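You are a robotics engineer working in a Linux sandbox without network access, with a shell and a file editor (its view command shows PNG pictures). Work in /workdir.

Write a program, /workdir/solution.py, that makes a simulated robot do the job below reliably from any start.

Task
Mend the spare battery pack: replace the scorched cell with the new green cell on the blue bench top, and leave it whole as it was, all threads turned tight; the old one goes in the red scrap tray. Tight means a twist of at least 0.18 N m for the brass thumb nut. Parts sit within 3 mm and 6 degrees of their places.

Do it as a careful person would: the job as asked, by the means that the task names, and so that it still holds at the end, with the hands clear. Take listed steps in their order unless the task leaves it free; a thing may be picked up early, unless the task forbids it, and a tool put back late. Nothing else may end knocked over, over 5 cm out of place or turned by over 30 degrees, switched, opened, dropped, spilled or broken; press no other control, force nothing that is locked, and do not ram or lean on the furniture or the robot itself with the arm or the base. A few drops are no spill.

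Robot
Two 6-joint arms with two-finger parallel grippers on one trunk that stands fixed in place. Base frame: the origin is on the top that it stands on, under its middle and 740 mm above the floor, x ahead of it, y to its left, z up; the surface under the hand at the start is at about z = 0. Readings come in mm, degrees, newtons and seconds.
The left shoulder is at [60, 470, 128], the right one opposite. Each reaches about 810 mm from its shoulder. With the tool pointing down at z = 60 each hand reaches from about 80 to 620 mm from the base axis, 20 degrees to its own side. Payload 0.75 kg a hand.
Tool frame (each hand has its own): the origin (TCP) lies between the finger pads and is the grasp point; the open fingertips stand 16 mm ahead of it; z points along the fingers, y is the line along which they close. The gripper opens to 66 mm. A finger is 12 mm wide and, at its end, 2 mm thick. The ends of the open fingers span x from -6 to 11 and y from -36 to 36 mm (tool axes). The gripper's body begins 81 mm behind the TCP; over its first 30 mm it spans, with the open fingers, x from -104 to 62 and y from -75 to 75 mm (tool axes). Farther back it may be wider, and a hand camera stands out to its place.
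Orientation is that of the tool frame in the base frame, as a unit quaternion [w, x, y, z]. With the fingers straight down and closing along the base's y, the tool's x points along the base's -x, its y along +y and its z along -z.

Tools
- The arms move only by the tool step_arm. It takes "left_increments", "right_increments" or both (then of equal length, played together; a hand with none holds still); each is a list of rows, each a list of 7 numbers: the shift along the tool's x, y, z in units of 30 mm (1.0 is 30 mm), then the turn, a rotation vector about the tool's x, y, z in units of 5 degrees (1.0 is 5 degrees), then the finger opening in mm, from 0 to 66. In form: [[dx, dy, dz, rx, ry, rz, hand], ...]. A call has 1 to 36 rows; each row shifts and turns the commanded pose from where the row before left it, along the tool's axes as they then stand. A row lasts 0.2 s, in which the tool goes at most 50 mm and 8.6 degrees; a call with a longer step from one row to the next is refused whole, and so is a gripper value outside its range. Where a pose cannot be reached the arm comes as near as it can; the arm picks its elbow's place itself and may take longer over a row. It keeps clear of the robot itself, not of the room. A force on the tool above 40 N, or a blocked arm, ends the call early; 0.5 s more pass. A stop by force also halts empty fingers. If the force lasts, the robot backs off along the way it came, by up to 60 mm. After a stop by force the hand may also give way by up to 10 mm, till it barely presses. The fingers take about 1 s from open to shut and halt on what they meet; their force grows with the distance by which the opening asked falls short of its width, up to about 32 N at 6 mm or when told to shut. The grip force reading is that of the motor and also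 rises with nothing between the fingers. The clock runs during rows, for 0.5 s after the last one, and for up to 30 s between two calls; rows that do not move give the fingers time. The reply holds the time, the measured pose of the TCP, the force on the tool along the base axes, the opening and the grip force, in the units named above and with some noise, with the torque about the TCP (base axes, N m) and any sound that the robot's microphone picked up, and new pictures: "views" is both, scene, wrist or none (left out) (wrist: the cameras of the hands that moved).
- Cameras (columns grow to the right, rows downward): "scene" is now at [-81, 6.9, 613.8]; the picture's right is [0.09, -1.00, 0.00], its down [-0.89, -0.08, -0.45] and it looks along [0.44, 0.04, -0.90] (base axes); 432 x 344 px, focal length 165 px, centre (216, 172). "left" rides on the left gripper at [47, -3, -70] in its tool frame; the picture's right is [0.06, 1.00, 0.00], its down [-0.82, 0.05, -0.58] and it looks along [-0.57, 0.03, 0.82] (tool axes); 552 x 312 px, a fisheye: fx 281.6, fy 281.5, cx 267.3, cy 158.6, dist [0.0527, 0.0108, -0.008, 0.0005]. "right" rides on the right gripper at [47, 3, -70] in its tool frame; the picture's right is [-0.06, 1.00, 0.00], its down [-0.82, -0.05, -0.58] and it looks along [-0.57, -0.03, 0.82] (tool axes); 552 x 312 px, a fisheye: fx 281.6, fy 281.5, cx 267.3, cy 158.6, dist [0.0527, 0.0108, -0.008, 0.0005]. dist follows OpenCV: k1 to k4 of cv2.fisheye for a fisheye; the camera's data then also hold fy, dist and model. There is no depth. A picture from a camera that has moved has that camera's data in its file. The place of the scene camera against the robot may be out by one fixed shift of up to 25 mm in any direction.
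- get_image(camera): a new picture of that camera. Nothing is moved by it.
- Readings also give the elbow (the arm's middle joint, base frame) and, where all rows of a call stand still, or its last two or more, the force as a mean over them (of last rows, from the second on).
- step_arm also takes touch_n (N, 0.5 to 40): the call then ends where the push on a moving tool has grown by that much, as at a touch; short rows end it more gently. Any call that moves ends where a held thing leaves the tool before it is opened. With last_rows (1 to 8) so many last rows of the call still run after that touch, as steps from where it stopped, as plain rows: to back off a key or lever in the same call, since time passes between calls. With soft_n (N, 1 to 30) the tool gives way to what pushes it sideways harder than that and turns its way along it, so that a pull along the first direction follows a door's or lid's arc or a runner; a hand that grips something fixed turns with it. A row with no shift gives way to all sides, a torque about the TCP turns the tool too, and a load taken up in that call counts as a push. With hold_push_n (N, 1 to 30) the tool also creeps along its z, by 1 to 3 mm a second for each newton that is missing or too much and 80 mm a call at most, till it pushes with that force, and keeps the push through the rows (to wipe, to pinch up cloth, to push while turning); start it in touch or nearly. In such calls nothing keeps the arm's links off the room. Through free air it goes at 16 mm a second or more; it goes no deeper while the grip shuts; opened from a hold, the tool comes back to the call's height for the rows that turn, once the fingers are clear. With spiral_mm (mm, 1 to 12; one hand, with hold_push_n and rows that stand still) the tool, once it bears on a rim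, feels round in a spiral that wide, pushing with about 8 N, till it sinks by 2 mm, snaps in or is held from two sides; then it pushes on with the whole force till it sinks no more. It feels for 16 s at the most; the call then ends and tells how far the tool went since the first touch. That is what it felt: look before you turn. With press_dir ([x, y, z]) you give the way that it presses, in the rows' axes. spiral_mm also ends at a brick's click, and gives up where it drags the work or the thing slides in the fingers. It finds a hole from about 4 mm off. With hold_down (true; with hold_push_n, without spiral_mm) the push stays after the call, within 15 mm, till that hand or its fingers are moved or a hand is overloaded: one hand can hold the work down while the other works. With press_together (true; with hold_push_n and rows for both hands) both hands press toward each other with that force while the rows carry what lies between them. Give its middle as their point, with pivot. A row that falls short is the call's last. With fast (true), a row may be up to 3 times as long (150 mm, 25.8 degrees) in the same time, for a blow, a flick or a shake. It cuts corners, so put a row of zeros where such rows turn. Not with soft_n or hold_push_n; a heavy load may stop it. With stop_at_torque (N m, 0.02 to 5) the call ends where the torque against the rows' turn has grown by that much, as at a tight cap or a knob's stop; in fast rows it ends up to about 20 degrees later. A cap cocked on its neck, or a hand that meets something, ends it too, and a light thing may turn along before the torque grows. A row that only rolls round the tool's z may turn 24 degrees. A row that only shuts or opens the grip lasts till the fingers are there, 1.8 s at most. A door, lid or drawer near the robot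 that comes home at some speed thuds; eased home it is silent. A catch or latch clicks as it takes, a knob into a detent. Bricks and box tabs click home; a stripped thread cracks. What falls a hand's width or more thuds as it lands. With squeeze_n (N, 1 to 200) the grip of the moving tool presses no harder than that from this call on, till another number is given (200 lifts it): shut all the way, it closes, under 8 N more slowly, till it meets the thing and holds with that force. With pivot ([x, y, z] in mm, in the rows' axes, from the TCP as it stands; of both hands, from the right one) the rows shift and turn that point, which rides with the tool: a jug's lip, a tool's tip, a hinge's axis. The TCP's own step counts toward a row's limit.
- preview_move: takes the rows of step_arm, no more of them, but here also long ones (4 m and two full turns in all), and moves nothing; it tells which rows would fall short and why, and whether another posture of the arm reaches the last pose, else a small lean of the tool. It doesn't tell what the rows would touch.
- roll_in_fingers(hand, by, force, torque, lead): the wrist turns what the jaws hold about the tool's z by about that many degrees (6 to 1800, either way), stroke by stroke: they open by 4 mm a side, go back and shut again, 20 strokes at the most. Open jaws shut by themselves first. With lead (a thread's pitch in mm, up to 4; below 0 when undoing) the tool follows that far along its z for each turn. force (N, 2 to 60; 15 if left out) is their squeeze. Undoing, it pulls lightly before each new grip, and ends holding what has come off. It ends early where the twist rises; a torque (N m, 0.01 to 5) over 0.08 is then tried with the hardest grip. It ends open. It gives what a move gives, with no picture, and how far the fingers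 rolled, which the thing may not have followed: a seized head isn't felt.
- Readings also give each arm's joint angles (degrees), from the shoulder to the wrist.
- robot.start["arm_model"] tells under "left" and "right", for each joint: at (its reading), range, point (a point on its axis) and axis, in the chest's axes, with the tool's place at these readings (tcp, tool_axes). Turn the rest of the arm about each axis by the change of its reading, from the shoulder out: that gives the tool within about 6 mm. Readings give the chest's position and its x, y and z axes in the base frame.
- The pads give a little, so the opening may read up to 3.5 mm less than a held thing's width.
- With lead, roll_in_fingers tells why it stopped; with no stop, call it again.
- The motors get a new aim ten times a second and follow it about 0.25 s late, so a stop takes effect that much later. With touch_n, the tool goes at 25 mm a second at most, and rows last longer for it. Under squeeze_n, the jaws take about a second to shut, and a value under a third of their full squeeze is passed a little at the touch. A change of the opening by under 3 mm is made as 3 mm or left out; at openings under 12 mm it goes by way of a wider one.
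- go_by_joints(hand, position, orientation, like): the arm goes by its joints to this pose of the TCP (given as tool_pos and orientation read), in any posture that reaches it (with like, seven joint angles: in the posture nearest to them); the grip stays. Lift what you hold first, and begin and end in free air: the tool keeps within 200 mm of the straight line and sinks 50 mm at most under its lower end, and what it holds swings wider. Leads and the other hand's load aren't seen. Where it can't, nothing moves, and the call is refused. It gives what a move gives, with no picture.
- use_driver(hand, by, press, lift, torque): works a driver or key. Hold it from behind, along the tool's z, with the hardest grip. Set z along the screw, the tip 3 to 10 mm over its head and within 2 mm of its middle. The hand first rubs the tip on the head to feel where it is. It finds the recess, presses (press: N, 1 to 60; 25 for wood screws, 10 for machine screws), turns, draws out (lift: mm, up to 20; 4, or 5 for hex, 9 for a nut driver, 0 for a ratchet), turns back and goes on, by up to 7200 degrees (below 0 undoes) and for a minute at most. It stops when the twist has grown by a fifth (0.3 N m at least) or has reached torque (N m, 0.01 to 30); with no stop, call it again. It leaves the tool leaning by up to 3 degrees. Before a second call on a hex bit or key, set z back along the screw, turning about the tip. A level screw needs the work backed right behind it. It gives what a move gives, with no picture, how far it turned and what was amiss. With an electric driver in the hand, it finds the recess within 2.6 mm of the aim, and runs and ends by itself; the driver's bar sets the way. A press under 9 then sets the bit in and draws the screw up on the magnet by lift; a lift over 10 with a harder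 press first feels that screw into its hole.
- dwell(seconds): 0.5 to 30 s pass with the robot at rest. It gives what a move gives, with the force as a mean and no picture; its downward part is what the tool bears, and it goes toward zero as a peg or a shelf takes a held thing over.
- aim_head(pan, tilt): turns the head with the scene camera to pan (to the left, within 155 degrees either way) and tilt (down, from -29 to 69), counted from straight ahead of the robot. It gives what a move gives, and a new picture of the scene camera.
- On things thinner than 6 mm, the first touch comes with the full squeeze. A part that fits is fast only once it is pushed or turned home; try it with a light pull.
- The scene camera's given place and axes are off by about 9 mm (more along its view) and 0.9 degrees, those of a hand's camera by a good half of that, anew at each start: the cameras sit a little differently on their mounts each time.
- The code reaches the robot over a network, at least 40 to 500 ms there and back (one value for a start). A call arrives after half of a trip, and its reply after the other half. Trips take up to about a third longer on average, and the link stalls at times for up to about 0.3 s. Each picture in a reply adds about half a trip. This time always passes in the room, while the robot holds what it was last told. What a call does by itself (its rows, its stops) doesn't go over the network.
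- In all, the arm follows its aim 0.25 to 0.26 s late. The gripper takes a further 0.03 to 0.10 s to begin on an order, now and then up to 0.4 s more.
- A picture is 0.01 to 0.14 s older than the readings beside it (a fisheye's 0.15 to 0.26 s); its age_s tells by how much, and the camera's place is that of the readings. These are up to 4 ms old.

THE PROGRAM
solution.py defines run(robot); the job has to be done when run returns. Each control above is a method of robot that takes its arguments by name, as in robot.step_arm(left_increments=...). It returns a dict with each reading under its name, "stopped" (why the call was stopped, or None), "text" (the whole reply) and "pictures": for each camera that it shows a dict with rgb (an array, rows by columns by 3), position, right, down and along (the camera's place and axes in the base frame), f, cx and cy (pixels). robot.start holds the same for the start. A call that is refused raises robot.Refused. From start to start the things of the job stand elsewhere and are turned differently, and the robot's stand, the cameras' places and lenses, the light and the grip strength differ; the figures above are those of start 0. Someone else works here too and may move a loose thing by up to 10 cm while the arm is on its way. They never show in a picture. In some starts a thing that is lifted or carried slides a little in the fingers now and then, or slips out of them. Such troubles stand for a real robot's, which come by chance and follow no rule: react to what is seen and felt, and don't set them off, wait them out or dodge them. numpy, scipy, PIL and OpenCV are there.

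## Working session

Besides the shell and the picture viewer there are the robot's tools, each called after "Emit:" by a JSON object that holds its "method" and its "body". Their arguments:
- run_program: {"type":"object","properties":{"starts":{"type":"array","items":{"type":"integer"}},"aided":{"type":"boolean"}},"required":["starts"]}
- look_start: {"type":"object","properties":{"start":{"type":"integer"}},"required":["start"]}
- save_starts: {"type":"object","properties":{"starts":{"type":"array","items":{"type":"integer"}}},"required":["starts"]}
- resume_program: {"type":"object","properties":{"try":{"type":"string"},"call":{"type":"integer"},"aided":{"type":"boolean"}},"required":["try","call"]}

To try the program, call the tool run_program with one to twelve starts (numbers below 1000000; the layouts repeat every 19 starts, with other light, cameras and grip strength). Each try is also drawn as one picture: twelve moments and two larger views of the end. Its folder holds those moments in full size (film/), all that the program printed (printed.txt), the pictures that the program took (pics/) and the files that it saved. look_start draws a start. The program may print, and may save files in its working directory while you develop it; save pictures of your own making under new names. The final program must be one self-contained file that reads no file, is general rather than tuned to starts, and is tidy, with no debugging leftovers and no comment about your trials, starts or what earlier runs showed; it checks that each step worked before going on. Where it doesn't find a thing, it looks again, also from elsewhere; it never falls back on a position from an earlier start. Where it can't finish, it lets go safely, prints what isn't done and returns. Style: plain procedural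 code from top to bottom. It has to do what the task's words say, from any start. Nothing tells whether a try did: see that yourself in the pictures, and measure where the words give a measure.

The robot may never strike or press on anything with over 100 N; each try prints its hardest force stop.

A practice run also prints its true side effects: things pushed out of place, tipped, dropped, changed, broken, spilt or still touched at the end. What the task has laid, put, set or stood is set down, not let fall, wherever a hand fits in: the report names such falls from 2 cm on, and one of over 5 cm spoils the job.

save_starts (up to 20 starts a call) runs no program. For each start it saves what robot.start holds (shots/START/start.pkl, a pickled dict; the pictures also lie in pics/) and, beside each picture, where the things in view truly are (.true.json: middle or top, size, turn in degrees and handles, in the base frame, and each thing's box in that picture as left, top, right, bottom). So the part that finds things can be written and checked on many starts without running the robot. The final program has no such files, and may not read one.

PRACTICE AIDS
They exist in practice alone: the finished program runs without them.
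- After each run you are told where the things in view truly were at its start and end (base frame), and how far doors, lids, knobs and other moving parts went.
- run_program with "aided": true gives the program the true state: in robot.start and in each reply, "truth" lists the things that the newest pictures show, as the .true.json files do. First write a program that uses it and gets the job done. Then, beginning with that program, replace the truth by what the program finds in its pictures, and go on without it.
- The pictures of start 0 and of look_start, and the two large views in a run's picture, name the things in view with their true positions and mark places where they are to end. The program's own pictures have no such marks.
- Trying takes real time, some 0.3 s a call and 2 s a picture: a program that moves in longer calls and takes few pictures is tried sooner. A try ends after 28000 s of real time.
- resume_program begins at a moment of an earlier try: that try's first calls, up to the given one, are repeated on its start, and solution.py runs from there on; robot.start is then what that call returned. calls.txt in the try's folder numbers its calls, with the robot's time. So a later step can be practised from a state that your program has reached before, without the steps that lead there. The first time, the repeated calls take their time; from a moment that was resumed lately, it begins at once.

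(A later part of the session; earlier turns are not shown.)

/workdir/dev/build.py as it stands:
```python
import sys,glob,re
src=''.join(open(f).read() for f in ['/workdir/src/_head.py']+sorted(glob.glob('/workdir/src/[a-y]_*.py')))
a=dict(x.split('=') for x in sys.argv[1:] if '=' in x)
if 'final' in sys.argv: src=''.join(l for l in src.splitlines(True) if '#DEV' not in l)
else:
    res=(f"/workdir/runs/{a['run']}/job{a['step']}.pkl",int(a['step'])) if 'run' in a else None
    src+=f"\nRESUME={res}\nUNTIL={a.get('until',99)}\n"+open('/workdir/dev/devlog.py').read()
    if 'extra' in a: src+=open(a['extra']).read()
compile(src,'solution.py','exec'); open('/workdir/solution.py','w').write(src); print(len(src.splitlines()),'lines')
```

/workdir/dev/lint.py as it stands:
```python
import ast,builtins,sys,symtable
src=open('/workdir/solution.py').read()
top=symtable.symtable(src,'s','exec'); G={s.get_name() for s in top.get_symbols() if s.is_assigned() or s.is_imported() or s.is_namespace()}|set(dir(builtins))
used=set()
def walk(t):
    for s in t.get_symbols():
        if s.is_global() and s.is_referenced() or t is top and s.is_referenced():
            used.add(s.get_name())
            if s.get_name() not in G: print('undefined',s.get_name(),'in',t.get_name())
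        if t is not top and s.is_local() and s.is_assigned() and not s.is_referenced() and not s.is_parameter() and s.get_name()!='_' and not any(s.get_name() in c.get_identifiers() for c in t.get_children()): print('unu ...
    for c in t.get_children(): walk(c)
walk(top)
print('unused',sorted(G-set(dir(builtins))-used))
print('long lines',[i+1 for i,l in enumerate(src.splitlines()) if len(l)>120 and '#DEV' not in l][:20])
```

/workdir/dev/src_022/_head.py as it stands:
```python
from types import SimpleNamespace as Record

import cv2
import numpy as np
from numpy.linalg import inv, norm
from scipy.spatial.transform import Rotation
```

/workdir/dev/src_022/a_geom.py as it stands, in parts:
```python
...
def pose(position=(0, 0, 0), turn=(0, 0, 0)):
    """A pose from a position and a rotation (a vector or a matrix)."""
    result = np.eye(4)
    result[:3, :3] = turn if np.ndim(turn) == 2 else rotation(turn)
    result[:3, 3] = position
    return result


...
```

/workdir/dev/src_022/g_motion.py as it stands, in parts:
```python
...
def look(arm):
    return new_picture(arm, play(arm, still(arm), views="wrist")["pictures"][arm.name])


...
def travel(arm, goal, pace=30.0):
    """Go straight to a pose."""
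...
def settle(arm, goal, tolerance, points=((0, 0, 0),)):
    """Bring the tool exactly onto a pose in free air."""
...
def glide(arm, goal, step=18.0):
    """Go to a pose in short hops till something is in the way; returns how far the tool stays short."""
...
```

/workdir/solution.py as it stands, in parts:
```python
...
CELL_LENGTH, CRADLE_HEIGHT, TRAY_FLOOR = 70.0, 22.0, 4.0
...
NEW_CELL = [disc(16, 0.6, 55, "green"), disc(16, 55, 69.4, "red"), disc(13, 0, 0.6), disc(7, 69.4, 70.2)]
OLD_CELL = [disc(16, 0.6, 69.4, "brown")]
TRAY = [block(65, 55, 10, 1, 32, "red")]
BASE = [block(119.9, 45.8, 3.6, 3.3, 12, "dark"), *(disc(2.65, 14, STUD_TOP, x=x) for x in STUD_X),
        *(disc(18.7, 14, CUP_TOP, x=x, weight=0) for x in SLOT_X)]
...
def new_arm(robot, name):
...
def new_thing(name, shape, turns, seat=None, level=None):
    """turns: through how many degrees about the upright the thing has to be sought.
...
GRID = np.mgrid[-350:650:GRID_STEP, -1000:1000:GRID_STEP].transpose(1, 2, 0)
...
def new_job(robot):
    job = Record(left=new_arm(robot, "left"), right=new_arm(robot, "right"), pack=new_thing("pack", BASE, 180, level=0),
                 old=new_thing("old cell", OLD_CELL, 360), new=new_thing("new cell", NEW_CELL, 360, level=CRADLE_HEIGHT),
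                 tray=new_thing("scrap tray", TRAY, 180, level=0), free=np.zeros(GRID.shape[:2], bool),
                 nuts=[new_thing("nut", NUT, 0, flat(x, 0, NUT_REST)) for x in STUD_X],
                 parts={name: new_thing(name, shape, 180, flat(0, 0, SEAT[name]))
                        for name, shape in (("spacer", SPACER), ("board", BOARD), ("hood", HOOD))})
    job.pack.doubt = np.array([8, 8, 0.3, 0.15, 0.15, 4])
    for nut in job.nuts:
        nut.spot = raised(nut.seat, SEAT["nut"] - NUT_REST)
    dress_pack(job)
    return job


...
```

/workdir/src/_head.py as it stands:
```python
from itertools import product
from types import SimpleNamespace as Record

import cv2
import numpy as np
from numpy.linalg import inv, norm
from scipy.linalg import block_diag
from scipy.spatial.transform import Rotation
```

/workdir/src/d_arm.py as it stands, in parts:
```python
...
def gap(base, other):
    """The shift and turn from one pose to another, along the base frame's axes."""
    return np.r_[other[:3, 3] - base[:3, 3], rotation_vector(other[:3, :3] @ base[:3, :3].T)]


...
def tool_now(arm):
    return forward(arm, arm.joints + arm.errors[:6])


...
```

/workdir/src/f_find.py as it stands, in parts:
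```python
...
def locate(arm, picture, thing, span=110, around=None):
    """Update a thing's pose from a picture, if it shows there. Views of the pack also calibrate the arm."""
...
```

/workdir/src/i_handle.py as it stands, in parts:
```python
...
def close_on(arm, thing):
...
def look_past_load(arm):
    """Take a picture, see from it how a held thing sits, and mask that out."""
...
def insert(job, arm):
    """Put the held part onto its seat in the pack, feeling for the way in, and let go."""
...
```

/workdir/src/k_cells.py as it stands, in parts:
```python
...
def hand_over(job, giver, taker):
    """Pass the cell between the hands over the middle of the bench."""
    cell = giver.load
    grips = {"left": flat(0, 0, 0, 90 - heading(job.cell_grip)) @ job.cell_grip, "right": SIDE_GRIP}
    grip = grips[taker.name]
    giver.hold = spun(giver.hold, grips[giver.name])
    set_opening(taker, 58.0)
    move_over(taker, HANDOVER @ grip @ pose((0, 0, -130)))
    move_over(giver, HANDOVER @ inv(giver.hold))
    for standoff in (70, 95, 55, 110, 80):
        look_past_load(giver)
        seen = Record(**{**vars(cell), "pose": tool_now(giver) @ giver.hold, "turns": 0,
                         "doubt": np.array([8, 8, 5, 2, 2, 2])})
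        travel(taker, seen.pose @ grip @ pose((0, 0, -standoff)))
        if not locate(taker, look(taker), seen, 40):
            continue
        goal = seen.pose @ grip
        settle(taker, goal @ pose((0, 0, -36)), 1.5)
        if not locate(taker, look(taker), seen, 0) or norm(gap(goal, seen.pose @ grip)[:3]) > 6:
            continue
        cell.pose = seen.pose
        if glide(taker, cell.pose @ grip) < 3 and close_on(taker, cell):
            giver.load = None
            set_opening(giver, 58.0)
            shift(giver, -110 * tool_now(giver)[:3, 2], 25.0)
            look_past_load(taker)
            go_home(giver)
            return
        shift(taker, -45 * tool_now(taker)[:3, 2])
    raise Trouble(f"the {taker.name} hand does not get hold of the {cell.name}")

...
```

View /workdir/dev/a.png

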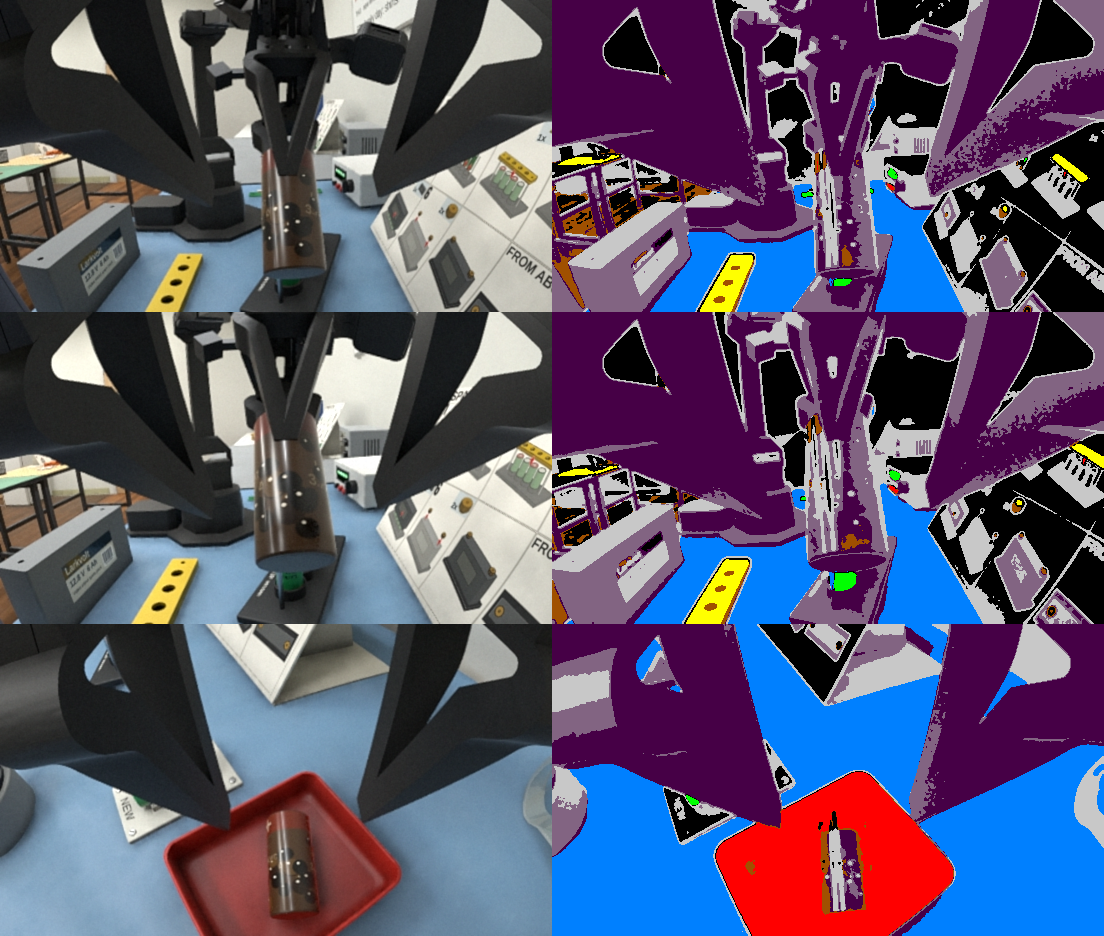

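```bash
cd /workdir && python3 - <<'E'
import sys
sys.path.insert(0,'/workdir/dev'); from ed import *
sub('k_cells','''    for standoff in (70, 95, 55, 110, 80):
        look_past_load(giver)
        seen = Record(**{**vars(cell), "pose": tool_now(giver) @ giver.hold, "turns": 0,
                         "doubt": np.array([8, 8, 5, 2, 2, 2])})
        travel(taker, seen.pose @ grip @ pose((0, 0, -standoff)))
        if not locate(taker, look(taker), seen, 40):
            continue
        goal = seen.pose @ grip
        settle(taker, goal @ pose((0, 0, -36)), 1.5)
        if not locate(taker, look(taker), seen, 0) or norm(gap(goal, seen.pose @ grip)[:3]) > 6:
            continue
        cell.pose = seen.pose
        if glide(taker, cell.pose @ grip) < 3 and close_on(taker, cell):
''','''    for standoff in (70, 95, 55, 80):
        look_past_load(giver)
        seen = Record(**{**vars(cell), "pose": tool_now(giver) @ giver.hold, "doubt": np.array([4, 4, 3, 1, 1, 1])})
        for distance in (standoff, 36):
            settle(taker, seen.pose @ grip @ pose((0, 0, -distance)), 2.0)
            locate(taker, look(taker), seen, 0)
        cell.pose = seen.pose
        if glide(taker, cell.pose @ grip) < 3 and close_on(taker, cell):
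''')
E
python3 dev/build.py && python3 dev/lint.py; cat dev/t51.py | head -40
```

```text
1814 lines
unused local along in visible_edges
unused local brightness in calibrate_mount
unused local score in search
unused local loose in locate_load
unused local plan in footprint
unused local vacant in dress_pack
unused ['RESUME', 'os']
long lines [1659, 1770, 1776, 1777, 1779, 1782, 1784, 1785, 1796, 1808, 1814]
import sys; exec(open('/workdir/dev/core.py').read())
def fits_text(fits): return ' '.join('%.2f/%.2f/%d%s' % (f.share, f.colour, f.support, 't' if getattr(f, 'tracked', 0) else '') for f in sorted(fits, key=lambda f: -f.merit)[:3])
def log_fits(arm,pic,thing,fits,fit): print(arm.name,len(fits),fits_text(fits), None if fit is None else (fit.pose[:3,3].round(1),round(heading(fit.pose),1),fit.state[:6]))
run=sys.argv[1]; P=run_pics(run); job=run_job(run,0)
pack=new_thing('pack',job.pack.shape,180); pack.doubt=job.pack.doubt
for b in pack.shape: b.loose=0<b.weight<=0.25
for arm in (job.left,job.right):
    cs=[c for c in sorted(P) if P[c]['name']==arm.name and c<40]
    def get(c):
        e=arm.errors; _,p=run_picture(run,c,arm,P); arm.errors=e; mask_fingers(arm,p); return p
    pics=[get(c) for c in cs[:3]]; print(arm.balance,calibrate_mount(arm,pics),arm.errors[6:],P[cs[4]]['errors'][6:])
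    if pack.pose is None: any(locate(arm,p,pack,320,flat(190,130)) for p in pics)
    for c in cs[3:]:
        t=time.time(); locate(arm,get(c),pack); print('   ',round(time.time()-t,1))
```

```bash
cd /workdir && sed -n 1659p solution.py; python3 - <<'E'
import sys
sys.path.insert(0,'/workdir/dev'); from ed import *
sub('l_run','''    job = Record(left=new_arm(robot, "left"), right=new_arm(robot, "right"), pack=new_thing("pack", BASE, 180, level=0),
                 old=new_thing("old cell", OLD_CELL, 360), new=new_thing("new cell", NEW_CELL, 360, level=CRADLE_HEIGHT),
                 tray=new_thing("scrap tray", TRAY, 180, level=0), free=np.zeros(GRID.shape[:2], bool),
''','''    job = Record(left=new_arm(robot, "left"), right=new_arm(robot, "right"), free=np.zeros(GRID.shape[:2], bool),
                 pack=new_thing("pack", BASE, 180, level=0), tray=new_thing("scrap tray", TRAY, 180, level=0),
                 old=new_thing("old cell", OLD_CELL, 360),
                 new=new_thing("new cell", NEW_CELL, 360, level=CRADLE_HEIGHT),
''')
E
python3 dev/build.py; python3 dev/t51.py 022_start33 2>&1 | tail -32
```

```text
                 old=new_thing("old cell", OLD_CELL, 360), new=new_thing("new cell", NEW_CELL, 360, level=CRADLE_HEIGHT),
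1815 lines
[-0.03 -0.03 -0.03] True [ 4.25 -8.39 -7.85  0.25  0.03 -0.55] [ 4.26 -8.4  -7.81  0.26  0.03 -0.56]
left 4 0.96/0.84/291 0.94/0.84/277 0.49/0.74/71 (array([267.8, 177.2,  -0. ]), np.float64(-25.0), array([-0.41, -0.06,  0.05,  1.9 ,  0.61,  0.51]))
left 5 0.91/0.93/463t 0.91/0.92/466 0.91/0.92/466 (array([264.7, 177.6,   0. ]), np.float64(-26.0), array([-0.7 , -0.19,  0.22,  2.03,  0.49, -0.86]))
    1.8
left 5 0.86/0.93/344t 0.87/0.93/355 0.87/0.93/353 (array([264.3, 177.9,   0. ]), np.float64(-25.4), array([-0.78, -0.38,  0.37,  2.32,  0.64, -0.48]))
    2.0
left 5 0.93/0.94/436t 0.93/0.94/439 0.93/0.94/437 (array([263.3, 179.3,   0. ]), np.float64(-25.0), array([-0.72, -0.46,  0.53,  2.27,  0.93, -0.06]))
    1.9
left 5 0.94/0.85/430t 0.94/0.85/429 0.94/0.85/428 (array([263.1, 179.2,  -0. ]), np.float64(-25.1), array([-0.82, -0.54,  0.47,  2.39,  0.89, -0.06]))
    2.0
left 5 0.87/0.95/400t 0.88/0.95/406 0.87/0.95/401 (array([263.2, 179.2,  -0. ]), np.float64(-25.0), array([-0.67, -0.44,  0.43,  2.36,  0.94,  0.05]))
    2.3
left 5 0.89/0.92/267t 0.89/0.92/270 0.88/0.93/266 (array([263.2, 179.2,  -0. ]), np.float64(-25.0), array([-0.68, -0.42,  0.42,  2.37,  0.93,  0.09]))
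    2.3
[1.62 1.58 1.55] True [ 1.27 -1.11  5.17 -0.32  0.04 -0.15] [ 1.19 -1.06  5.25 -0.27  0.07 -0.12]
right 126 0.76/0.62/276 0.76/0.63/274 0.74/0.67/259 (array([264.5, 179.1,   0. ]), np.float64(-23.1), array([ 0.13, -0.03, -0.04, -1.03, -1.52, -1.25]))
    34.5
right 5 0.77/0.42/187 0.44/0.40/71t 0.49/0.59/75 (array([270.3, 181.3,   0. ]), np.float64(-24.4), array([ 0.82,  0.06,  0.2 , -1.97, -1.9 ,  0.56]))
    2.5
right 5 0.79/0.59/308t 0.78/0.58/307 0.78/0.59/306 (array([271.3, 180.5,   0. ]), np.float64(-24.6), array([ 0.83,  0.1 ,  0.22, -1.97, -1.99,  0.74]))
    2.6
right 5 0.77/0.48/323t 0.77/0.46/324 0.77/0.46/321 (array([271. , 180.5,   0. ]), np.float64(-24.7), array([ 0.95,  0.08, -0.05, -2.25, -1.87,  1.38]))
    1.9
right 5 0.80/0.45/231t 0.55/0.43/108 0.55/0.44/106 (array([270.8, 180.6,   0. ]), np.float64(-24.6), array([ 0.99,  0.09,  0.  , -2.23, -1.88,  1.42]))
    1.8
right 5 0.76/0.43/310t 0.76/0.42/311 0.76/0.42/309 (array([270.7, 180.4,   0. ]), np.float64(-24.6), array([ 1.02,  0.11, -0.03, -2.23, -1.85,  1.42]))
    1.7
```

Emit:
{"method": "run_program", "body": {"starts": [21,22,23,24,26,27,28,31,33,34,35,37], "aided": true}}

```text
start 21: the program ran to its end; ended at 1342 s after 634 calls; force stops 0; side effects: none; picture: runs/026_start21/film.png
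truly, at the start (base frame, mm): battery pack base middle [140.0, 156.0, 63.0], turned -15.0 degrees; green cell middle [302.0, -79.0, 22.0], turned -90.0 degrees; battery pack hood middle [140.0, 156.0, 65.0], turned -15.0 degrees; brass thumb nut middle [51.0, 181.0, 124.0], turned -15.0 degrees; brass thumb nut middle [228.0, 132.0, 124.0], turned -15.0 degrees; scrap top [375.0, 38.0, 4.0], turned 11.0 degrees; safety goggles middle [610.0, -370.0, 37.0], turned -115.0 degrees; bench meter range knob middle [474.0, 529.0, 50.0], turned to 0.0 degrees (shut 0.0, open 180.0)
truly, at the end (base frame, mm): battery pack base middle [140.0, 158.0, 63.0], turned -15.0 degrees; battery pack hood middle [141.0, 156.0, 65.0], turned -15.0 degrees; brass thumb nut middle [44.0, 168.0, 129.0], turned -39.0 degrees; brass thumb nut middle [259.0, 643.0, 8.0], turned -43.0 degrees; scorched cell middle [379.0, 50.0, 20.0], turned 41.0 degrees; scrap top [374.0, 38.0, 4.0], turned 11.0 degrees; bench meter range knob middle [474.0, 529.0, 50.0], turned to 0.0 degrees (shut 0.0, open 180.0); safety goggles middle [610.0, -370.0, 37.0], turned -115.0 degrees; bench meter middle [595.0, 600.0, 45.0], turned -85.0 degrees; battery leaflet middle [578.0, 187.0, 133.0], turned -91.0 degrees
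truly, parts that move: bench meter range knob turns from 0 (shut) to 180 (open) degrees: 0 at the start, 0 to 0 on the way, 0 at the end
0:0 1:38 2:100 3:160 4:183 5:205 6:232 7:240 8:285 9:342 10:374 11:402 12:437 Trying again: the nut does not sit right.
Trying again: the nut cannot be found.
Trying again: the nut cannot be found.
Trying again: the nut cannot be found.
Trying again: the nut cannot be found.
Stopped: the nut cannot be found. Not done: screw on a nut, screw on a nut.
end call 634 t 1342.4

start 22: the program ran to its end; ended at 1342 s after 673 calls; force stops 0; side effects: none; picture: runs/026_start22/film.png
truly, at the start (base frame, mm): battery pack base middle [155.0, 118.0, 63.0], turned -86.0 degrees; green cell middle [202.0, -79.0, 22.0], turned -90.0 degrees; battery pack hood middle [155.0, 118.0, 65.0], turned -86.0 degrees; brass thumb nut middle [149.0, 209.0, 124.0], turned -86.0 degrees; brass thumb nut middle [161.0, 26.0, 124.0], turned -86.0 degrees; scrap top [240.0, -205.0, 4.0], turned -90.0 degrees; battery leaflet middle [394.0, 236.0, 133.0], turned -104.0 degrees; bench meter range knob middle [374.0, 529.0, 50.0], turned to 0.0 degrees (shut 0.0, open 180.0); safety goggles middle [510.0, -370.0, 37.0], turned -115.0 degrees; red scrap tray middle [240.0, -205.0, 16.0], turned -90.0 degrees; bench meter middle [495.0, 600.0, 45.0], turned -85.0 degrees
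truly, at the end (base frame, mm): battery pack base middle [154.0, 118.0, 63.0], turned -86.0 degrees; battery pack hood middle [155.0, 118.0, 65.0], turned -86.0 degrees; brass thumb nut middle [148.0, 210.0, 124.0], turned -68.0 degrees; brass thumb nut middle [160.0, 26.0, 124.0], turned -73.0 degrees; scorched cell middle [245.0, -203.0, 20.0], turned -30.0 degrees; scrap top [240.0, -205.0, 4.0], turned -90.0 degrees; bench meter range knob middle [374.0, 529.0, 50.0], turned to 0.0 degrees (shut 0.0, open 180.0); battery leaflet middle [394.0, 236.0, 133.0], turned -104.0 degrees; safety goggles middle [510.0, -370.0, 37.0], turned -115.0 degrees; bench meter middle [495.0, 600.0, 45.0], turned -85.0 degrees; red scrap tray middle [240.0, -205.0, 16.0], turned -90.0 degrees
truly, parts that move: bench meter range knob turns from 0 (shut) to 180 (open) degrees: 0 at the start, 0 to 0 on the way, 0 at the end
0:0 1:38 2:98 3:160 4:183 5:205 6:229 7:237 8:279 9:334 10:363 11:393 12:426 13:503 The pack is mended.
end call 673 t 1341.6

start 23: the program ran to its end; ended at 1405 s after 701 calls; force stops 0; side effects: none; picture: runs/026_start23/film.png
truly, at the start (base frame, mm): battery pack base middle [207.0, 92.0, 63.0], turned -51.0 degrees; green cell middle [252.0, -179.0, 22.0], turned -90.0 degrees; battery pack hood middle [207.0, 92.0, 65.0], turned -51.0 degrees; brass thumb nut middle [149.0, 164.0, 124.0], turned -51.0 degrees; brass thumb nut middle [264.0, 21.0, 124.0], turned -51.0 degrees; scrap top [290.0, -305.0, 4.0], turned -90.0 degrees; bench meter range knob middle [424.0, 429.0, 50.0], turned to 0.0 degrees (shut 0.0, open 180.0); battery leaflet middle [546.0, 68.0, 133.0], turned -85.0 degrees; red scrap tray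 middle [290.0, -305.0, 16.0], turned -90.0 degrees; bench meter middle [546.0, 500.0, 45.0], turned -85.0 degrees
truly, at the end (base frame, mm): battery pack base middle [207.0, 93.0, 63.0], turned -51.0 degrees; battery pack hood middle [206.0, 93.0, 65.0], turned -51.0 degrees; brass thumb nut middle [149.0, 165.0, 124.0], turned 161.0 degrees; brass thumb nut middle [264.0, 21.0, 124.0], turned -141.0 degrees; scorched cell middle [294.0, -304.0, 20.0], turned -60.0 degrees; scrap top [291.0, -306.0, 4.0], turned -90.0 degrees; red scrap tray middle [291.0, -306.0, 16.0], turned -90.0 degrees; safety goggles middle [560.0, -470.0, 37.0], turned -115.0 degrees; bench meter middle [546.0, 500.0, 45.0], turned -85.0 degrees
truly, parts that move: bench meter range knob turns from 0 (shut) to 180 (open) degrees: 0 at the start, 0 to 0 on the way, 0 at the end
0:0 1:38 2:98 3:158 4:181 5:203 6:227 7:235 8:279 9:336 10:365 11:395 12:431 13:511 The pack is mended.
end call 701 t 1405.0

start 24: the program ran to its end; ended at 1229 s after 628 calls; force stops 0; side effects: none; picture: runs/026_start24/film.png
truly, at the start (base frame, mm): battery pack base middle [178.0, 106.0, 63.0], turned -117.0 degrees; green cell middle [152.0, -129.0, 22.0], turned -90.0 degrees; battery pack hood middle [178.0, 106.0, 65.0], turned -117.0 degrees; brass thumb nut middle [220.0, 188.0, 124.0], turned -117.0 degrees; brass thumb nut middle [136.0, 24.0, 124.0], turned -117.0 degrees; scrap top [144.0, -219.0, 4.0], turned 89.0 degrees; safety goggles middle [460.0, -420.0, 37.0], turned -115.0 degrees; bench meter range knob middle [324.0, 479.0, 50.0], turned to 0.0 degrees (shut 0.0, open 180.0); bench meter middle [445.0, 550.0, 45.0], turned -85.0 degrees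; red scrap tray middle [144.0, -219.0, 16.0], turned 89.0 degrees; battery leaflet middle [427.0, -74.0, 133.0], turned -95.0 degrees
truly, at the end (base frame, mm): battery pack base middle [176.0, 107.0, 63.0], turned -118.0 degrees; battery pack hood middle [175.0, 108.0, 65.0], turned -118.0 degrees; brass thumb nut middle [219.0, 188.0, 124.0], turned 178.0 degrees; brass thumb nut middle [133.0, 26.0, 124.0], turned -58.0 degrees; scorched cell middle [156.0, -216.0, 20.0], turned 0.0 degrees; scrap top [148.0, -220.0, 4.0], turned 90.0 degrees; bench meter range knob middle [324.0, 479.0, 50.0], turned to 0.0 degrees (shut 0.0, open 180.0); safety goggles middle [460.0, -420.0, 37.0], turned -115.0 degrees; bench meter middle [445.0, 550.0, 45.0], turned -85.0 degrees; red scrap tray middle [148.0, -220.0, 16.0], turned 90.0 degrees; battery leaflet middle [427.0, -74.0, 133.0], turned -95.0 degrees
truly, parts that move: bench meter range knob turns from 0 (shut) to 180 (open) degrees: 0 at the start, 0 to 0 on the way, 0 at the end
0:0 1:38 2:113 3:172 Trying again: the hood slipped out of the left hand.
4:208 5:230 6:254 7:262 8:304 9:359 10:388 11:416 12:454 13:540 The pack is mended.
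end call 628 t 1229.1

start 26: the program ran to its end; ended at 1161 s after 592 calls; force stops 0; side effects: none; picture: runs/026_start26/film.png
truly, at the start (base frame, mm): battery pack base middle [211.0, 180.0, 63.0], turned -132.0 degrees; green cell middle [152.0, -129.0, 22.0], turned -90.0 degrees; battery pack hood middle [211.0, 180.0, 65.0], turned -132.0 degrees; brass thumb nut middle [272.0, 249.0, 124.0], turned -132.0 degrees; brass thumb nut middle [150.0, 111.0, 124.0], turned -132.0 degrees; scrap top [190.0, -255.0, 4.0], turned -90.0 degrees; bench meter range knob middle [324.0, 479.0, 50.0], turned to 0.0 degrees (shut 0.0, open 180.0); bench meter middle [445.0, 550.0, 45.0], turned -85.0 degrees; safety goggles middle [460.0, -420.0, 37.0], turned -115.0 degrees; red scrap tray middle [190.0, -255.0, 16.0], turned -90.0 degrees
truly, at the end (base frame, mm): battery pack base middle [210.0, 181.0, 63.0], turned -132.0 degrees; battery pack hood middle [208.0, 180.0, 65.0], turned -132.0 degrees; brass thumb nut middle [271.0, 249.0, 124.0], turned -166.0 degrees; brass thumb nut middle [148.0, 112.0, 124.0], turned 171.0 degrees; scorched cell middle [192.0, -253.0, 20.0], turned -29.0 degrees; scrap top [190.0, -255.0, 4.0], turned -90.0 degrees; bench meter range knob middle [324.0, 479.0, 50.0], turned to 0.0 degrees (shut 0.0, open 180.0); safety goggles middle [460.0, -420.0, 37.0], turned -115.0 degrees; bench meter middle [445.0, 550.0, 45.0], turned -85.0 degrees; red scrap tray middle [190.0, -255.0, 16.0], turned -90.0 degrees
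truly, parts that move: bench meter range knob turns from 0 (shut) to 180 (open) degrees: 0 at the start, 0 to 0 on the way, 0 at the end
0:0 1:38 2:98 3:157 4:180 5:202 6:227 7:235 8:280 9:335 10:364 11:391 12:426 13:506 The pack is mended.
end call 592 t 1160.7

start 27: the program ran to its end; ended at 758 s after 366 calls; force stops 0; side effects: none; picture: runs/026_start27/film.png
truly, at the start (base frame, mm): battery pack base middle [156.0, 162.0, 63.0], turned -53.0 degrees; green cell middle [202.0, -79.0, 22.0], turned -90.0 degrees; battery pack hood middle [156.0, 162.0, 65.0], turned -53.0 degrees; brass thumb nut middle [101.0, 236.0, 124.0], turned -53.0 degrees; brass thumb nut middle [211.0, 88.0, 124.0], turned -53.0 degrees; scrap top [240.0, -205.0, 4.0], turned -90.0 degrees; bench meter range knob middle [374.0, 529.0, 50.0], turned to 0.0 degrees (shut 0.0, open 180.0); bench meter middle [495.0, 600.0, 45.0], turned -85.0 degrees; safety goggles middle [510.0, -370.0, 37.0], turned -115.0 degrees; red scrap tray middle [240.0, -205.0, 16.0], turned -90.0 degrees; battery leaflet middle [482.0, 114.0, 133.0], turned -94.0 degrees
truly, at the end (base frame, mm): battery pack base middle [156.0, 162.0, 63.0], turned -53.0 degrees; green cell middle [121.0, 210.0, 49.0], turned -53.0 degrees; green cell middle [144.0, 178.0, 49.0], turned -53.0 degrees; green cell middle [237.0, 182.0, 16.0], turned 42.0 degrees; green cell middle [193.0, 113.0, 49.0], turned -53.0 degrees; yellow cell spacer middle [-66.0, 195.0, 7.0], turned -89.0 degrees; contact board middle [312.0, 419.0, 11.0], turned -14.0 degrees; battery pack hood middle [275.0, 231.0, 51.0], turned -58.0 degrees; brass thumb nut middle [250.0, 669.0, 8.0], turned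 -22.0 degrees; brass thumb nut middle [240.0, 579.0, 8.0], turned -3.0 degrees; scorched cell middle [251.0, -210.0, 20.0], turned -30.0 degrees; scrap top [238.0, -203.0, 4.0], turned -90.0 degrees; bench meter range knob middle [374.0, 529.0, 50.0], turned to 0.0 degrees (shut 0.0, open 180.0); safety goggles middle [510.0, -370.0, 37.0], turned -115.0 degrees; bench meter middle [495.0, 600.0, 45.0], turned -85.0 degrees; red scrap tray middle [238.0, -203.0, 16.0], turned -90.0 degrees
truly, parts that move: bench meter range knob turns from 0 (shut) to 180 (open) degrees: 0 at the start, 0 to 0 on the way, 0 at the end
0:0 1:38 2:99 3:161 4:185 5:207 6:231 7:239 8:282 Trying again: the new cell slipped out of the left hand.
Trying again: the right arm cannot reach [219. 192. 171.].
Trying again: the right arm cannot reach [219. 192. 171.].
Trying again: the right arm cannot reach [219. 192. 171.].
Trying again: the right arm cannot reach [219. 192. 171.].
Stopped: the right arm cannot reach [219. 192. 171.]. Not done: fit the new cell, put back the spacer, put back the board, put back the hood, screw on a nut, screw on a nut.
end call 366 t 758.4

start 28: the program ran to its end; ended at 1277 s after 655 calls; force stops 0; side effects: none; picture: runs/026_start28/film.png
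truly, at the start (base frame, mm): battery pack base middle [111.0, 149.0, 63.0], turned -84.0 degrees; green cell middle [102.0, -79.0, 22.0], turned -90.0 degrees; battery pack hood middle [111.0, 149.0, 65.0], turned -84.0 degrees; brass thumb nut middle [102.0, 241.0, 124.0], turned -84.0 degrees; brass thumb nut middle [121.0, 58.0, 124.0], turned -84.0 degrees; scrap top [140.0, -205.0, 4.0], turned -90.0 degrees; safety goggles middle [410.0, -370.0, 37.0], turned -115.0 degrees; bench meter range knob middle [274.0, 529.0, 50.0], turned to 0.0 degrees (shut 0.0, open 180.0); battery leaflet middle [402.0, 197.0, 133.0], turned -87.0 degrees; bench meter middle [395.0, 600.0, 45.0], turned -85.0 degrees; red scrap tray middle [140.0, -205.0, 16.0], turned -90.0 degrees
truly, at the end (base frame, mm): battery pack base middle [111.0, 150.0, 63.0], turned -84.0 degrees; battery pack hood middle [112.0, 151.0, 65.0], turned -84.0 degrees; brass thumb nut middle [121.0, 59.0, 124.0], turned -160.0 degrees; brass thumb nut middle [101.0, 242.0, 124.0], turned 48.0 degrees; scorched cell middle [137.0, -199.0, 20.0], turned -29.0 degrees; scrap top [138.0, -202.0, 4.0], turned -90.0 degrees; bench meter range knob middle [274.0, 529.0, 50.0], turned to 0.0 degrees (shut 0.0, open 180.0); safety goggles middle [410.0, -370.0, 37.0], turned -115.0 degrees; bench meter middle [395.0, 600.0, 45.0], turned -85.0 degrees; battery leaflet middle [402.0, 197.0, 133.0], turned -87.0 degrees; red scrap tray middle [138.0, -202.0, 16.0], turned -90.0 degrees
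truly, parts that move: bench meter range knob turns from 0 (shut) to 180 (open) degrees: 0 at the start, 0 to 0 on the way, 0 at the end
0:0 1:38 2:97 3:176 4:200 5:222 6:246 7:254 8:298 9:356 10:388 11:416 12:455 13:537 The pack is mended.
end call 655 t 1276.5

start 31: the program ran to its end; ended at 1451 s after 762 calls; force stops 0; side effects: none; picture: runs/026_start31/film.png
truly, at the start (base frame, mm): battery pack base middle [48.0, 194.0, 63.0], turned -112.0 degrees; green cell middle [102.0, -79.0, 22.0], turned -90.0 degrees; battery pack hood middle [48.0, 194.0, 65.0], turned -112.0 degrees; brass thumb nut middle [82.0, 280.0, 124.0], turned -112.0 degrees; brass thumb nut middle [14.0, 109.0, 124.0], turned -112.0 degrees; scrap top [140.0, -205.0, 4.0], turned -90.0 degrees; bench meter range knob middle [274.0, 529.0, 50.0], turned to 0.0 degrees (shut 0.0, open 180.0); safety goggles middle [410.0, -370.0, 37.0], turned -115.0 degrees; bench meter middle [395.0, 600.0, 45.0], turned -85.0 degrees; battery leaflet middle [390.0, 28.0, 133.0], turned -96.0 degrees; red scrap tray middle [140.0, -205.0, 16.0], turned -90.0 degrees
truly, at the end (base frame, mm): battery pack base middle [47.0, 195.0, 63.0], turned -112.0 degrees; battery pack hood middle [47.0, 194.0, 65.0], turned -113.0 degrees; brass thumb nut middle [82.0, 280.0, 124.0], turned -147.0 degrees; brass thumb nut middle [13.0, 110.0, 124.0], turned -173.0 degrees; scorched cell middle [142.0, -202.0, 20.0], turned -29.0 degrees; scrap top [142.0, -206.0, 4.0], turned -90.0 degrees; bench meter range knob middle [274.0, 529.0, 50.0], turned to 0.0 degrees (shut 0.0, open 180.0); safety goggles middle [410.0, -370.0, 37.0], turned -115.0 degrees; bench meter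 middle [395.0, 600.0, 45.0], turned -85.0 degrees; red scrap tray middle [142.0, -206.0, 16.0], turned -90.0 degrees
truly, parts that move: bench meter range knob turns from 0 (shut) to 180 (open) degrees: 0 at the start, 0 to 0 on the way, 0 at the end
0:0 1:38 2:187 3:246 4:269 5:291 6:315 7:325 8:368 9:424 10:452 11:480 12:519 13:678 The pack is mended.
end call 762 t 1450.7

start 33: the program ran to its end; ended at 1244 s after 605 calls; force stops 0; side effects: none; picture: runs/026_start33/film.png
truly, at the start (base frame, mm): battery pack base middle [269.0, 181.0, 63.0], turned -25.0 degrees; green cell middle [302.0, -79.0, 22.0], turned -90.0 degrees; battery pack hood middle [269.0, 181.0, 65.0], turned -25.0 degrees; brass thumb nut middle [185.0, 220.0, 124.0], turned -25.0 degrees; brass thumb nut middle [352.0, 143.0, 124.0], turned -25.0 degrees; scrap top [340.0, -205.0, 4.0], turned -90.0 degrees; bench meter range knob middle [474.0, 529.0, 50.0], turned to 0.0 degrees (shut 0.0, open 180.0); red scrap tray middle [340.0, -205.0, 16.0], turned -90.0 degrees; safety goggles middle [610.0, -370.0, 37.0], turned -115.0 degrees; battery leaflet middle [592.0, 74.0, 133.0], turned -81.0 degrees
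truly, at the end (base frame, mm): battery pack base middle [269.0, 182.0, 63.0], turned -24.0 degrees; battery pack hood middle [268.0, 182.0, 65.0], turned -25.0 degrees; brass thumb nut middle [185.0, 221.0, 124.0], turned -157.0 degrees; brass thumb nut middle [353.0, 144.0, 124.0], turned -176.0 degrees; scorched cell middle [342.0, -202.0, 20.0], turned -60.0 degrees; scrap top [340.0, -205.0, 4.0], turned -90.0 degrees; red scrap tray middle [340.0, -205.0, 16.0], turned -90.0 degrees; safety goggles middle [610.0, -370.0, 37.0], turned -115.0 degrees; bench meter middle [595.0, 600.0, 45.0], turned -85.0 degrees
truly, parts that move: bench meter range knob turns from 0 (shut) to 180 (open) degrees: 0 at the start, 0 to 0 on the way, 0 at the end
0:0 1:38 2:98 3:158 4:181 5:203 6:227 7:235 8:287 9:345 10:376 11:405 12:441 13:517 The pack is mended.
end call 605 t 1243.9

start 34: the program ran to its end; ended at 1483 s after 712 calls; force stops 0; side effects: none; picture: runs/026_start34/film.png
truly, at the start (base frame, mm): battery pack base middle [163.0, 1.0, 63.0], turned -96.0 degrees; green cell middle [302.0, -179.0, 22.0], turned -90.0 degrees; battery pack hood middle [163.0, 1.0, 65.0], turned -96.0 degrees; brass thumb nut middle [173.0, 93.0, 124.0], turned -96.0 degrees; brass thumb nut middle [154.0, -90.0, 124.0], turned -96.0 degrees; scrap top [323.0, -84.0, 4.0], turned -91.0 degrees; red scrap tray middle [323.0, -84.0, 16.0], turned -91.0 degrees; battery leaflet middle [543.0, -86.0, 133.0], turned -88.0 degrees; bench meter range knob middle [474.0, 429.0, 50.0], turned to 0.0 degrees (shut 0.0, open 180.0)
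truly, at the end (base frame, mm): battery pack base middle [163.0, 2.0, 63.0], turned -96.0 degrees; battery pack hood middle [164.0, 1.0, 65.0], turned -96.0 degrees; brass thumb nut middle [173.0, 93.0, 124.0], turned -178.0 degrees; brass thumb nut middle [154.0, -90.0, 124.0], turned -164.0 degrees; scorched cell middle [322.0, -80.0, 20.0], turned -31.0 degrees; scrap top [323.0, -84.0, 4.0], turned -91.0 degrees; safety goggles middle [610.0, -470.0, 37.0], turned -115.0 degrees; bench meter middle [596.0, 500.0, 45.0], turned -85.0 degrees
truly, parts that move: bench meter range knob turns from 0 (shut) to 180 (open) degrees: 0 at the start, 0 to 0 on the way, 0 at the end
0:0 1:38 2:97 3:158 4:181 5:203 6:227 7:235 8:277 9:361 10:392 11:423 12:457 13:631 The pack is mended.
end call 712 t 1482.4

start 35: the program ran to its end; ended at 1432 s after 618 calls; force stops 0; side effects: none; picture: runs/026_start35/film.png
truly, at the start (base frame, mm): battery pack base middle [202.0, 102.0, 63.0], turned -80.0 degrees; green cell middle [152.0, -129.0, 22.0], turned -90.0 degrees; battery pack hood middle [202.0, 102.0, 65.0], turned -80.0 degrees; brass thumb nut middle [185.0, 193.0, 124.0], turned -80.0 degrees; brass thumb nut middle [219.0, 12.0, 124.0], turned -80.0 degrees; scrap top [190.0, -255.0, 4.0], turned -90.0 degrees; battery leaflet middle [411.0, 108.0, 133.0], turned -86.0 degrees; bench meter range knob middle [324.0, 479.0, 50.0], turned to 0.0 degrees (shut 0.0, open 180.0); safety goggles middle [460.0, -420.0, 37.0], turned -115.0 degrees; bench meter middle [445.0, 550.0, 45.0], turned -85.0 degrees; red scrap tray middle [190.0, -255.0, 16.0], turned -90.0 degrees
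truly, at the end (base frame, mm): battery pack base middle [201.0, 103.0, 63.0], turned -80.0 degrees; battery pack hood middle [201.0, 101.0, 65.0], turned -80.0 degrees; brass thumb nut middle [185.0, 193.0, 124.0], turned -165.0 degrees; brass thumb nut middle [218.0, 12.0, 124.0], turned -166.0 degrees; scorched cell middle [194.0, -252.0, 20.0], turned -31.0 degrees; scrap top [190.0, -255.0, 4.0], turned -90.0 degrees; bench meter range knob middle [324.0, 479.0, 50.0], turned to 0.0 degrees (shut 0.0, open 180.0); safety goggles middle [460.0, -420.0, 37.0], turned -115.0 degrees; bench meter middle [445.0, 550.0, 45.0], turned -85.0 degrees; red scrap tray middle [190.0, -255.0, 16.0], turned -90.0 degrees; battery leaflet middle [411.0, 108.0, 133.0], turned -86.0 degrees
truly, parts that move: bench meter range knob turns from 0 (shut) to 180 (open) degrees: 0 at the start, 0 to 0 on the way, 0 at the end
0:0 1:38 2:98 3:158 4:181 5:203 6:227 7:235 8:278 9:332 10:362 11:390 12:429 13:524 The pack is mended.
end call 618 t 1431.8

start 37: the program ran to its end; ended at 1454 s after 618 calls; force stops 0; side effects: none; picture: runs/026_start37/film.png
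truly, at the start (base frame, mm): battery pack base middle [160.0, 133.0, 63.0], turned -120.0 degrees; green cell middle [252.0, -129.0, 22.0], turned -90.0 degrees; battery pack hood middle [160.0, 133.0, 65.0], turned -120.0 degrees; brass thumb nut middle [206.0, 213.0, 124.0], turned -120.0 degrees; brass thumb nut middle [113.0, 54.0, 124.0], turned -120.0 degrees; scrap top [290.0, -255.0, 4.0], turned -90.0 degrees; bench meter range knob middle [424.0, 479.0, 50.0], turned to 0.0 degrees (shut 0.0, open 180.0); safety goggles middle [560.0, -420.0, 37.0], turned -115.0 degrees; red scrap tray middle [290.0, -255.0, 16.0], turned -90.0 degrees; bench meter middle [545.0, 550.0, 45.0], turned -85.0 degrees; battery leaflet middle [544.0, 65.0, 133.0], turned -83.0 degrees
truly, at the end (base frame, mm): battery pack base middle [157.0, 135.0, 63.0], turned -121.0 degrees; battery pack hood middle [157.0, 135.0, 65.0], turned -120.0 degrees; brass thumb nut middle [205.0, 214.0, 124.0], turned 141.0 degrees; brass thumb nut middle [110.0, 56.0, 124.0], turned 150.0 degrees; scorched cell middle [295.0, -254.0, 20.0], turned -60.0 degrees; scrap top [290.0, -255.0, 4.0], turned -90.0 degrees; bench meter range knob middle [424.0, 479.0, 50.0], turned to 0.0 degrees (shut 0.0, open 180.0); red scrap tray middle [290.0, -255.0, 16.0], turned -90.0 degrees; safety goggles middle [560.0, -420.0, 37.0], turned -115.0 degrees; bench meter middle [545.0, 550.0, 45.0], turned -85.0 degrees
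truly, parts that move: bench meter range knob turns from 0 (shut) to 180 (open) degrees: 0 at the start, 0 to 0 on the way, 0 at the end
0:0 1:38 2:120 3:181 4:204 5:227 6:251 7:259 8:302 9:355 10:386 11:413 12:448 13:538 The pack is mended.
end call 618 t 1453.5
```

```bash
cd /workdir && awk '/== 12/,0' runs/026_start21/log.txt | cut -c1-200 | head -70
```

```text
== 12 screw on a nut call 437 t 870.8 cpu 147
  [441] l nut [339.3 309.5   2. ] 30.0 d [ 0.05 -0.07 -0.59  0.14  0.19  0.  ] 0.87/1.00/52 0.87/1.00/52 0.00/1.00/0
  [442] l settle 0 [ 1.05  0.24  0.02 -0.16 -0.02 -0.05] F [1.3, 0.4, 1.8]
  [443] l nut [339.4 309.8   2.2] 30.0 d [ 0.2   0.22  0.22 -0.07  0.01 -0.  ] 0.88/1.00/54 0.88/1.00/54 0.00/1.00/0
  [445] l settle glide [ 0.49  0.35  0.1  -0.11 -0.09  0.07] F [0.8, -0.4, 1.3]
  [445] l settle 0 [ 0.49  0.35  0.1  -0.11 -0.09  0.07] F [0.8, -0.4, 1.3]
  [447] l hold nut w 24.7 [-0.27  0.57  0.39 -0.19 -0.31  0.02] 0.94/1.00/59
  [449] l hold nut w 24.7 [-0.06 -0.    0.16  0.08 -0.19  0.  ] 0.93/1.00/58
  [452] l hold nut w 24.7 [-0.14  0.05  0.08  0.09 -0.14  0.  ] 0.83/1.00/52
  [452] l pack [144.3 153.5   0. ] -14.7 d [-0.33 -0.09 -0.01 -0.01 -0.    0.25] 0.86/0.93/224t 0.89/0.95/248 0.89/0.95/247 e [ 0.64 -0.42  0.09  0.06 -2.25  1.89]
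  [454] l hold nut w 24.5 [-0.13 -0.09  0.2  -0.04 -0.05 -0.  ] 0.91/1.00/57
  [454] l pack [144.7 153.6   0. ] -14.8 d [ 0.47  0.11  0.    0.   -0.01 -0.03] 0.77/0.98/44t 0.84/1.00/52 0.84/1.00/52 e [ 0.61 -0.41  0.06  0.03 -2.24  1.86]
  [456] l hold nut w 24.5 [ 0.02 -0.09 -0.04 -0.08 -0.   -0.01] 0.70/1.00/34 0.70/1.00/35 0.70/1.00/34
  [457] l settle 1 [ 0.46 -0.11  0.15  0.22 -0.1   0.16] F [0.2, -0.9, 1.6]
  [458] l settle glide [ 0.86 -1.15  3.71 -0.27 -0.12  0.16] F [1.8, -0.7, 14.2]
  [459] l hold nut w 24.3 [-0.23  0.16  0.51  0.07  0.15  0.01] 0.72/1.00/34 0.73/1.00/35 0.73/1.00/35
  [459] lag [ 1.03 -1.85  1.96]
  [462] l pack [144.7 155.8   0. ] -14.9 d [-0.06  2.21  0.   -0.    0.   -0.14] 0.69/0.36/192t 0.64/0.36/157 0.28/0.59/34 e [ 0.6  -0.41  0.09  0.04 -2.3   1.86]
  [462] l NO nut 0.27/-0.19/4
  [464] l pack [144.7 156.1   0. ] -15.1 d [ 0.05  0.35 -0.    0.01  0.01 -0.14] 0.71/0.27/189t 0.30/0.44/30 0.29/0.45/29 e [ 0.61 -0.51  0.18  0.08 -2.32  1.79]
  [464] l NO nut 0.28/-0.18/5
  [466] l NO pack 0.65/0.29/134t 0.26/0.76/20 0.24/0.77/17
  [466] ! AGAIN the nut does not sit right
  [469] l NO pack 0.65/0.28/137t 0.25/0.74/18 0.24/0.75/17
  [471] l pack [144.3 156.2   0. ] -15.2 d [-0.45  0.04 -0.    0.   -0.   -0.13] 0.71/0.35/238t 0.72/0.37/243 0.27/0.47/30 e [ 0.6  -0.53  0.2   0.08 -2.34  1.79]
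  [471] l NO nut 0.21/-0.18/3
  [473] l NO pack 0.64/0.30/133t 0.27/0.54/21 0.24/0.73/17
  [479] below []
  [481] l nut [ 36.2 127.1   0. ] -14.6 d [ -19.75  -47.89 -123.37    0.14    0.39    0.  ] 0.61/0.69/24 0.56/0.52/22 0.38/0.26/9
  [483] l nut [ 16.8 158.4   0.3] -14.7 d [-18.98  31.47   0.26   0.1    0.04  -0.  ] 0.65/0.69/28 0.57/0.73/21 0.43/0.01/12
  [487] l NO nut 0.36/1.00/4 0.25/-0.45/3 0.18/0.03/0
  [490] l nut [ 53.7 141.2   0.2] -14.7 d [ 36.74 -17.29  -0.23  -0.03   0.05  -0.  ] 0.57/0.81/22 0.57/0.68/22 0.29/-0.33/5
  [492] l NO nut 0.47/0.73/15 0.47/0.73/14 0.30/-0.43/5
  [494] l nut [ 67.1 148.5   0.1] -14.7 d [13.73  7.3  -0.17 -0.02 -0.11  0.06] 0.60/0.70/24 0.60/0.21/23 0.49/0.26/18
  [496] l NO nut 0.00/-0.33/0
  [498] l NO nut 0.00/0.00/0
  [498] l NO nut 0.63/-0.24/8 0.00/0.71/0 0.00/0.78/0
  [500] l NO nut 0.19/0.51/1 0.19/-0.46/1 0.15/-0.17/0
  [500] l NO nut 0.31/-0.17/3 0.19/-0.46/1 0.00/0.93/0
  [502] l NO nut 0.69/0.09/12 0.00/1.00/0 0.00/1.00/0
  [502] l NO nut 0.69/0.09/12 0.00/0.96/0 0.00/0.00/0
  [504] l NO nut 0.79/0.79/13 0.31/-0.27/1 0.00/-0.06/0
  [504] l NO nut 0.78/0.79/13 0.18/-0.30/0 0.14/0.22/0
  [506] l NO nut 0.00/0.00/0
  [506] l NO nut 0.00/1.00/0 0.00/0.00/0
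  [508] l nut [-18.7 125.7  -0. ] -14.7 d [-85.28 -22.94  -0.11   0.01   0.02   0.09] 0.56/0.68/21 0.54/0.70/19 0.55/0.14/20
  [510] l NO nut 0.00/-0.33/0
  [512] l NO nut 0.00/0.00/0
  [512] l NO nut 0.24/0.58/1 0.00/0.00/0
  [512] ! AGAIN the nut cannot be found
  [515] l NO nut 0.40/0.99/4 0.21/1.00/1 0.00/1.00/0
  [518] l nut [ 70.6 153.6  -0.1] -14.6 d [88.97 28.15 -0.07  0.03 -0.04  0.  ] 0.53/0.67/21 0.52/0.56/17 0.00/1.00/0
  [520] l NO nut 0.00/-0.33/0
  [522] l nut [ 85.6 160.5  -0. ] -14.6 d [15.22  6.62  0.11 -0.05  0.01  0.04] 0.63/0.68/26 0.57/0.41/22 0.57/-0.07/21
  [524] l NO nut 0.05/-0.33/0
  [526] l NO nut 0.00/0.00/0
  [526] l NO nut 0.00/0.00/0
  [528] l NO nut 0.52/-0.34/18 0.44/0.31/3 0.23/0.22/2
  [528] l NO nut 0.52/-0.34/18 0.23/0.22/2 0.00/0.75/0
  [530] l NO nut 0.66/-0.11/13 0.68/-0.12/13 0.00/1.00/0
  [530] l NO nut 0.88/1.00/10 0.66/-0.11/13 0.67/-0.11/13
  [532] l NO nut 0.97/0.81/13 0.59/0.36/5 0.41/0.03/3
  [532] l NO nut 0.97/0.80/12 0.51/0.10/4 0.00/0.47/0
  [534] l NO nut 0.00/0.00/0
  [534] l NO nut 0.00/0.00/0
  [536] l nut [-18.4 126.4  -0.1] -14.6 d [-104.05  -34.25   -0.02   -0.04    0.04   -0.02] 0.62/0.70/26 0.49/0.70/16 0.48/-0.16/14
  [538] l NO nut 0.00/-0.33/0
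  [540] l NO nut 0.00/0.00/0
  [540] l NO nut 0.34/0.56/2 0.00/0.00/0
  [540] ! AGAIN the nut cannot be found
```

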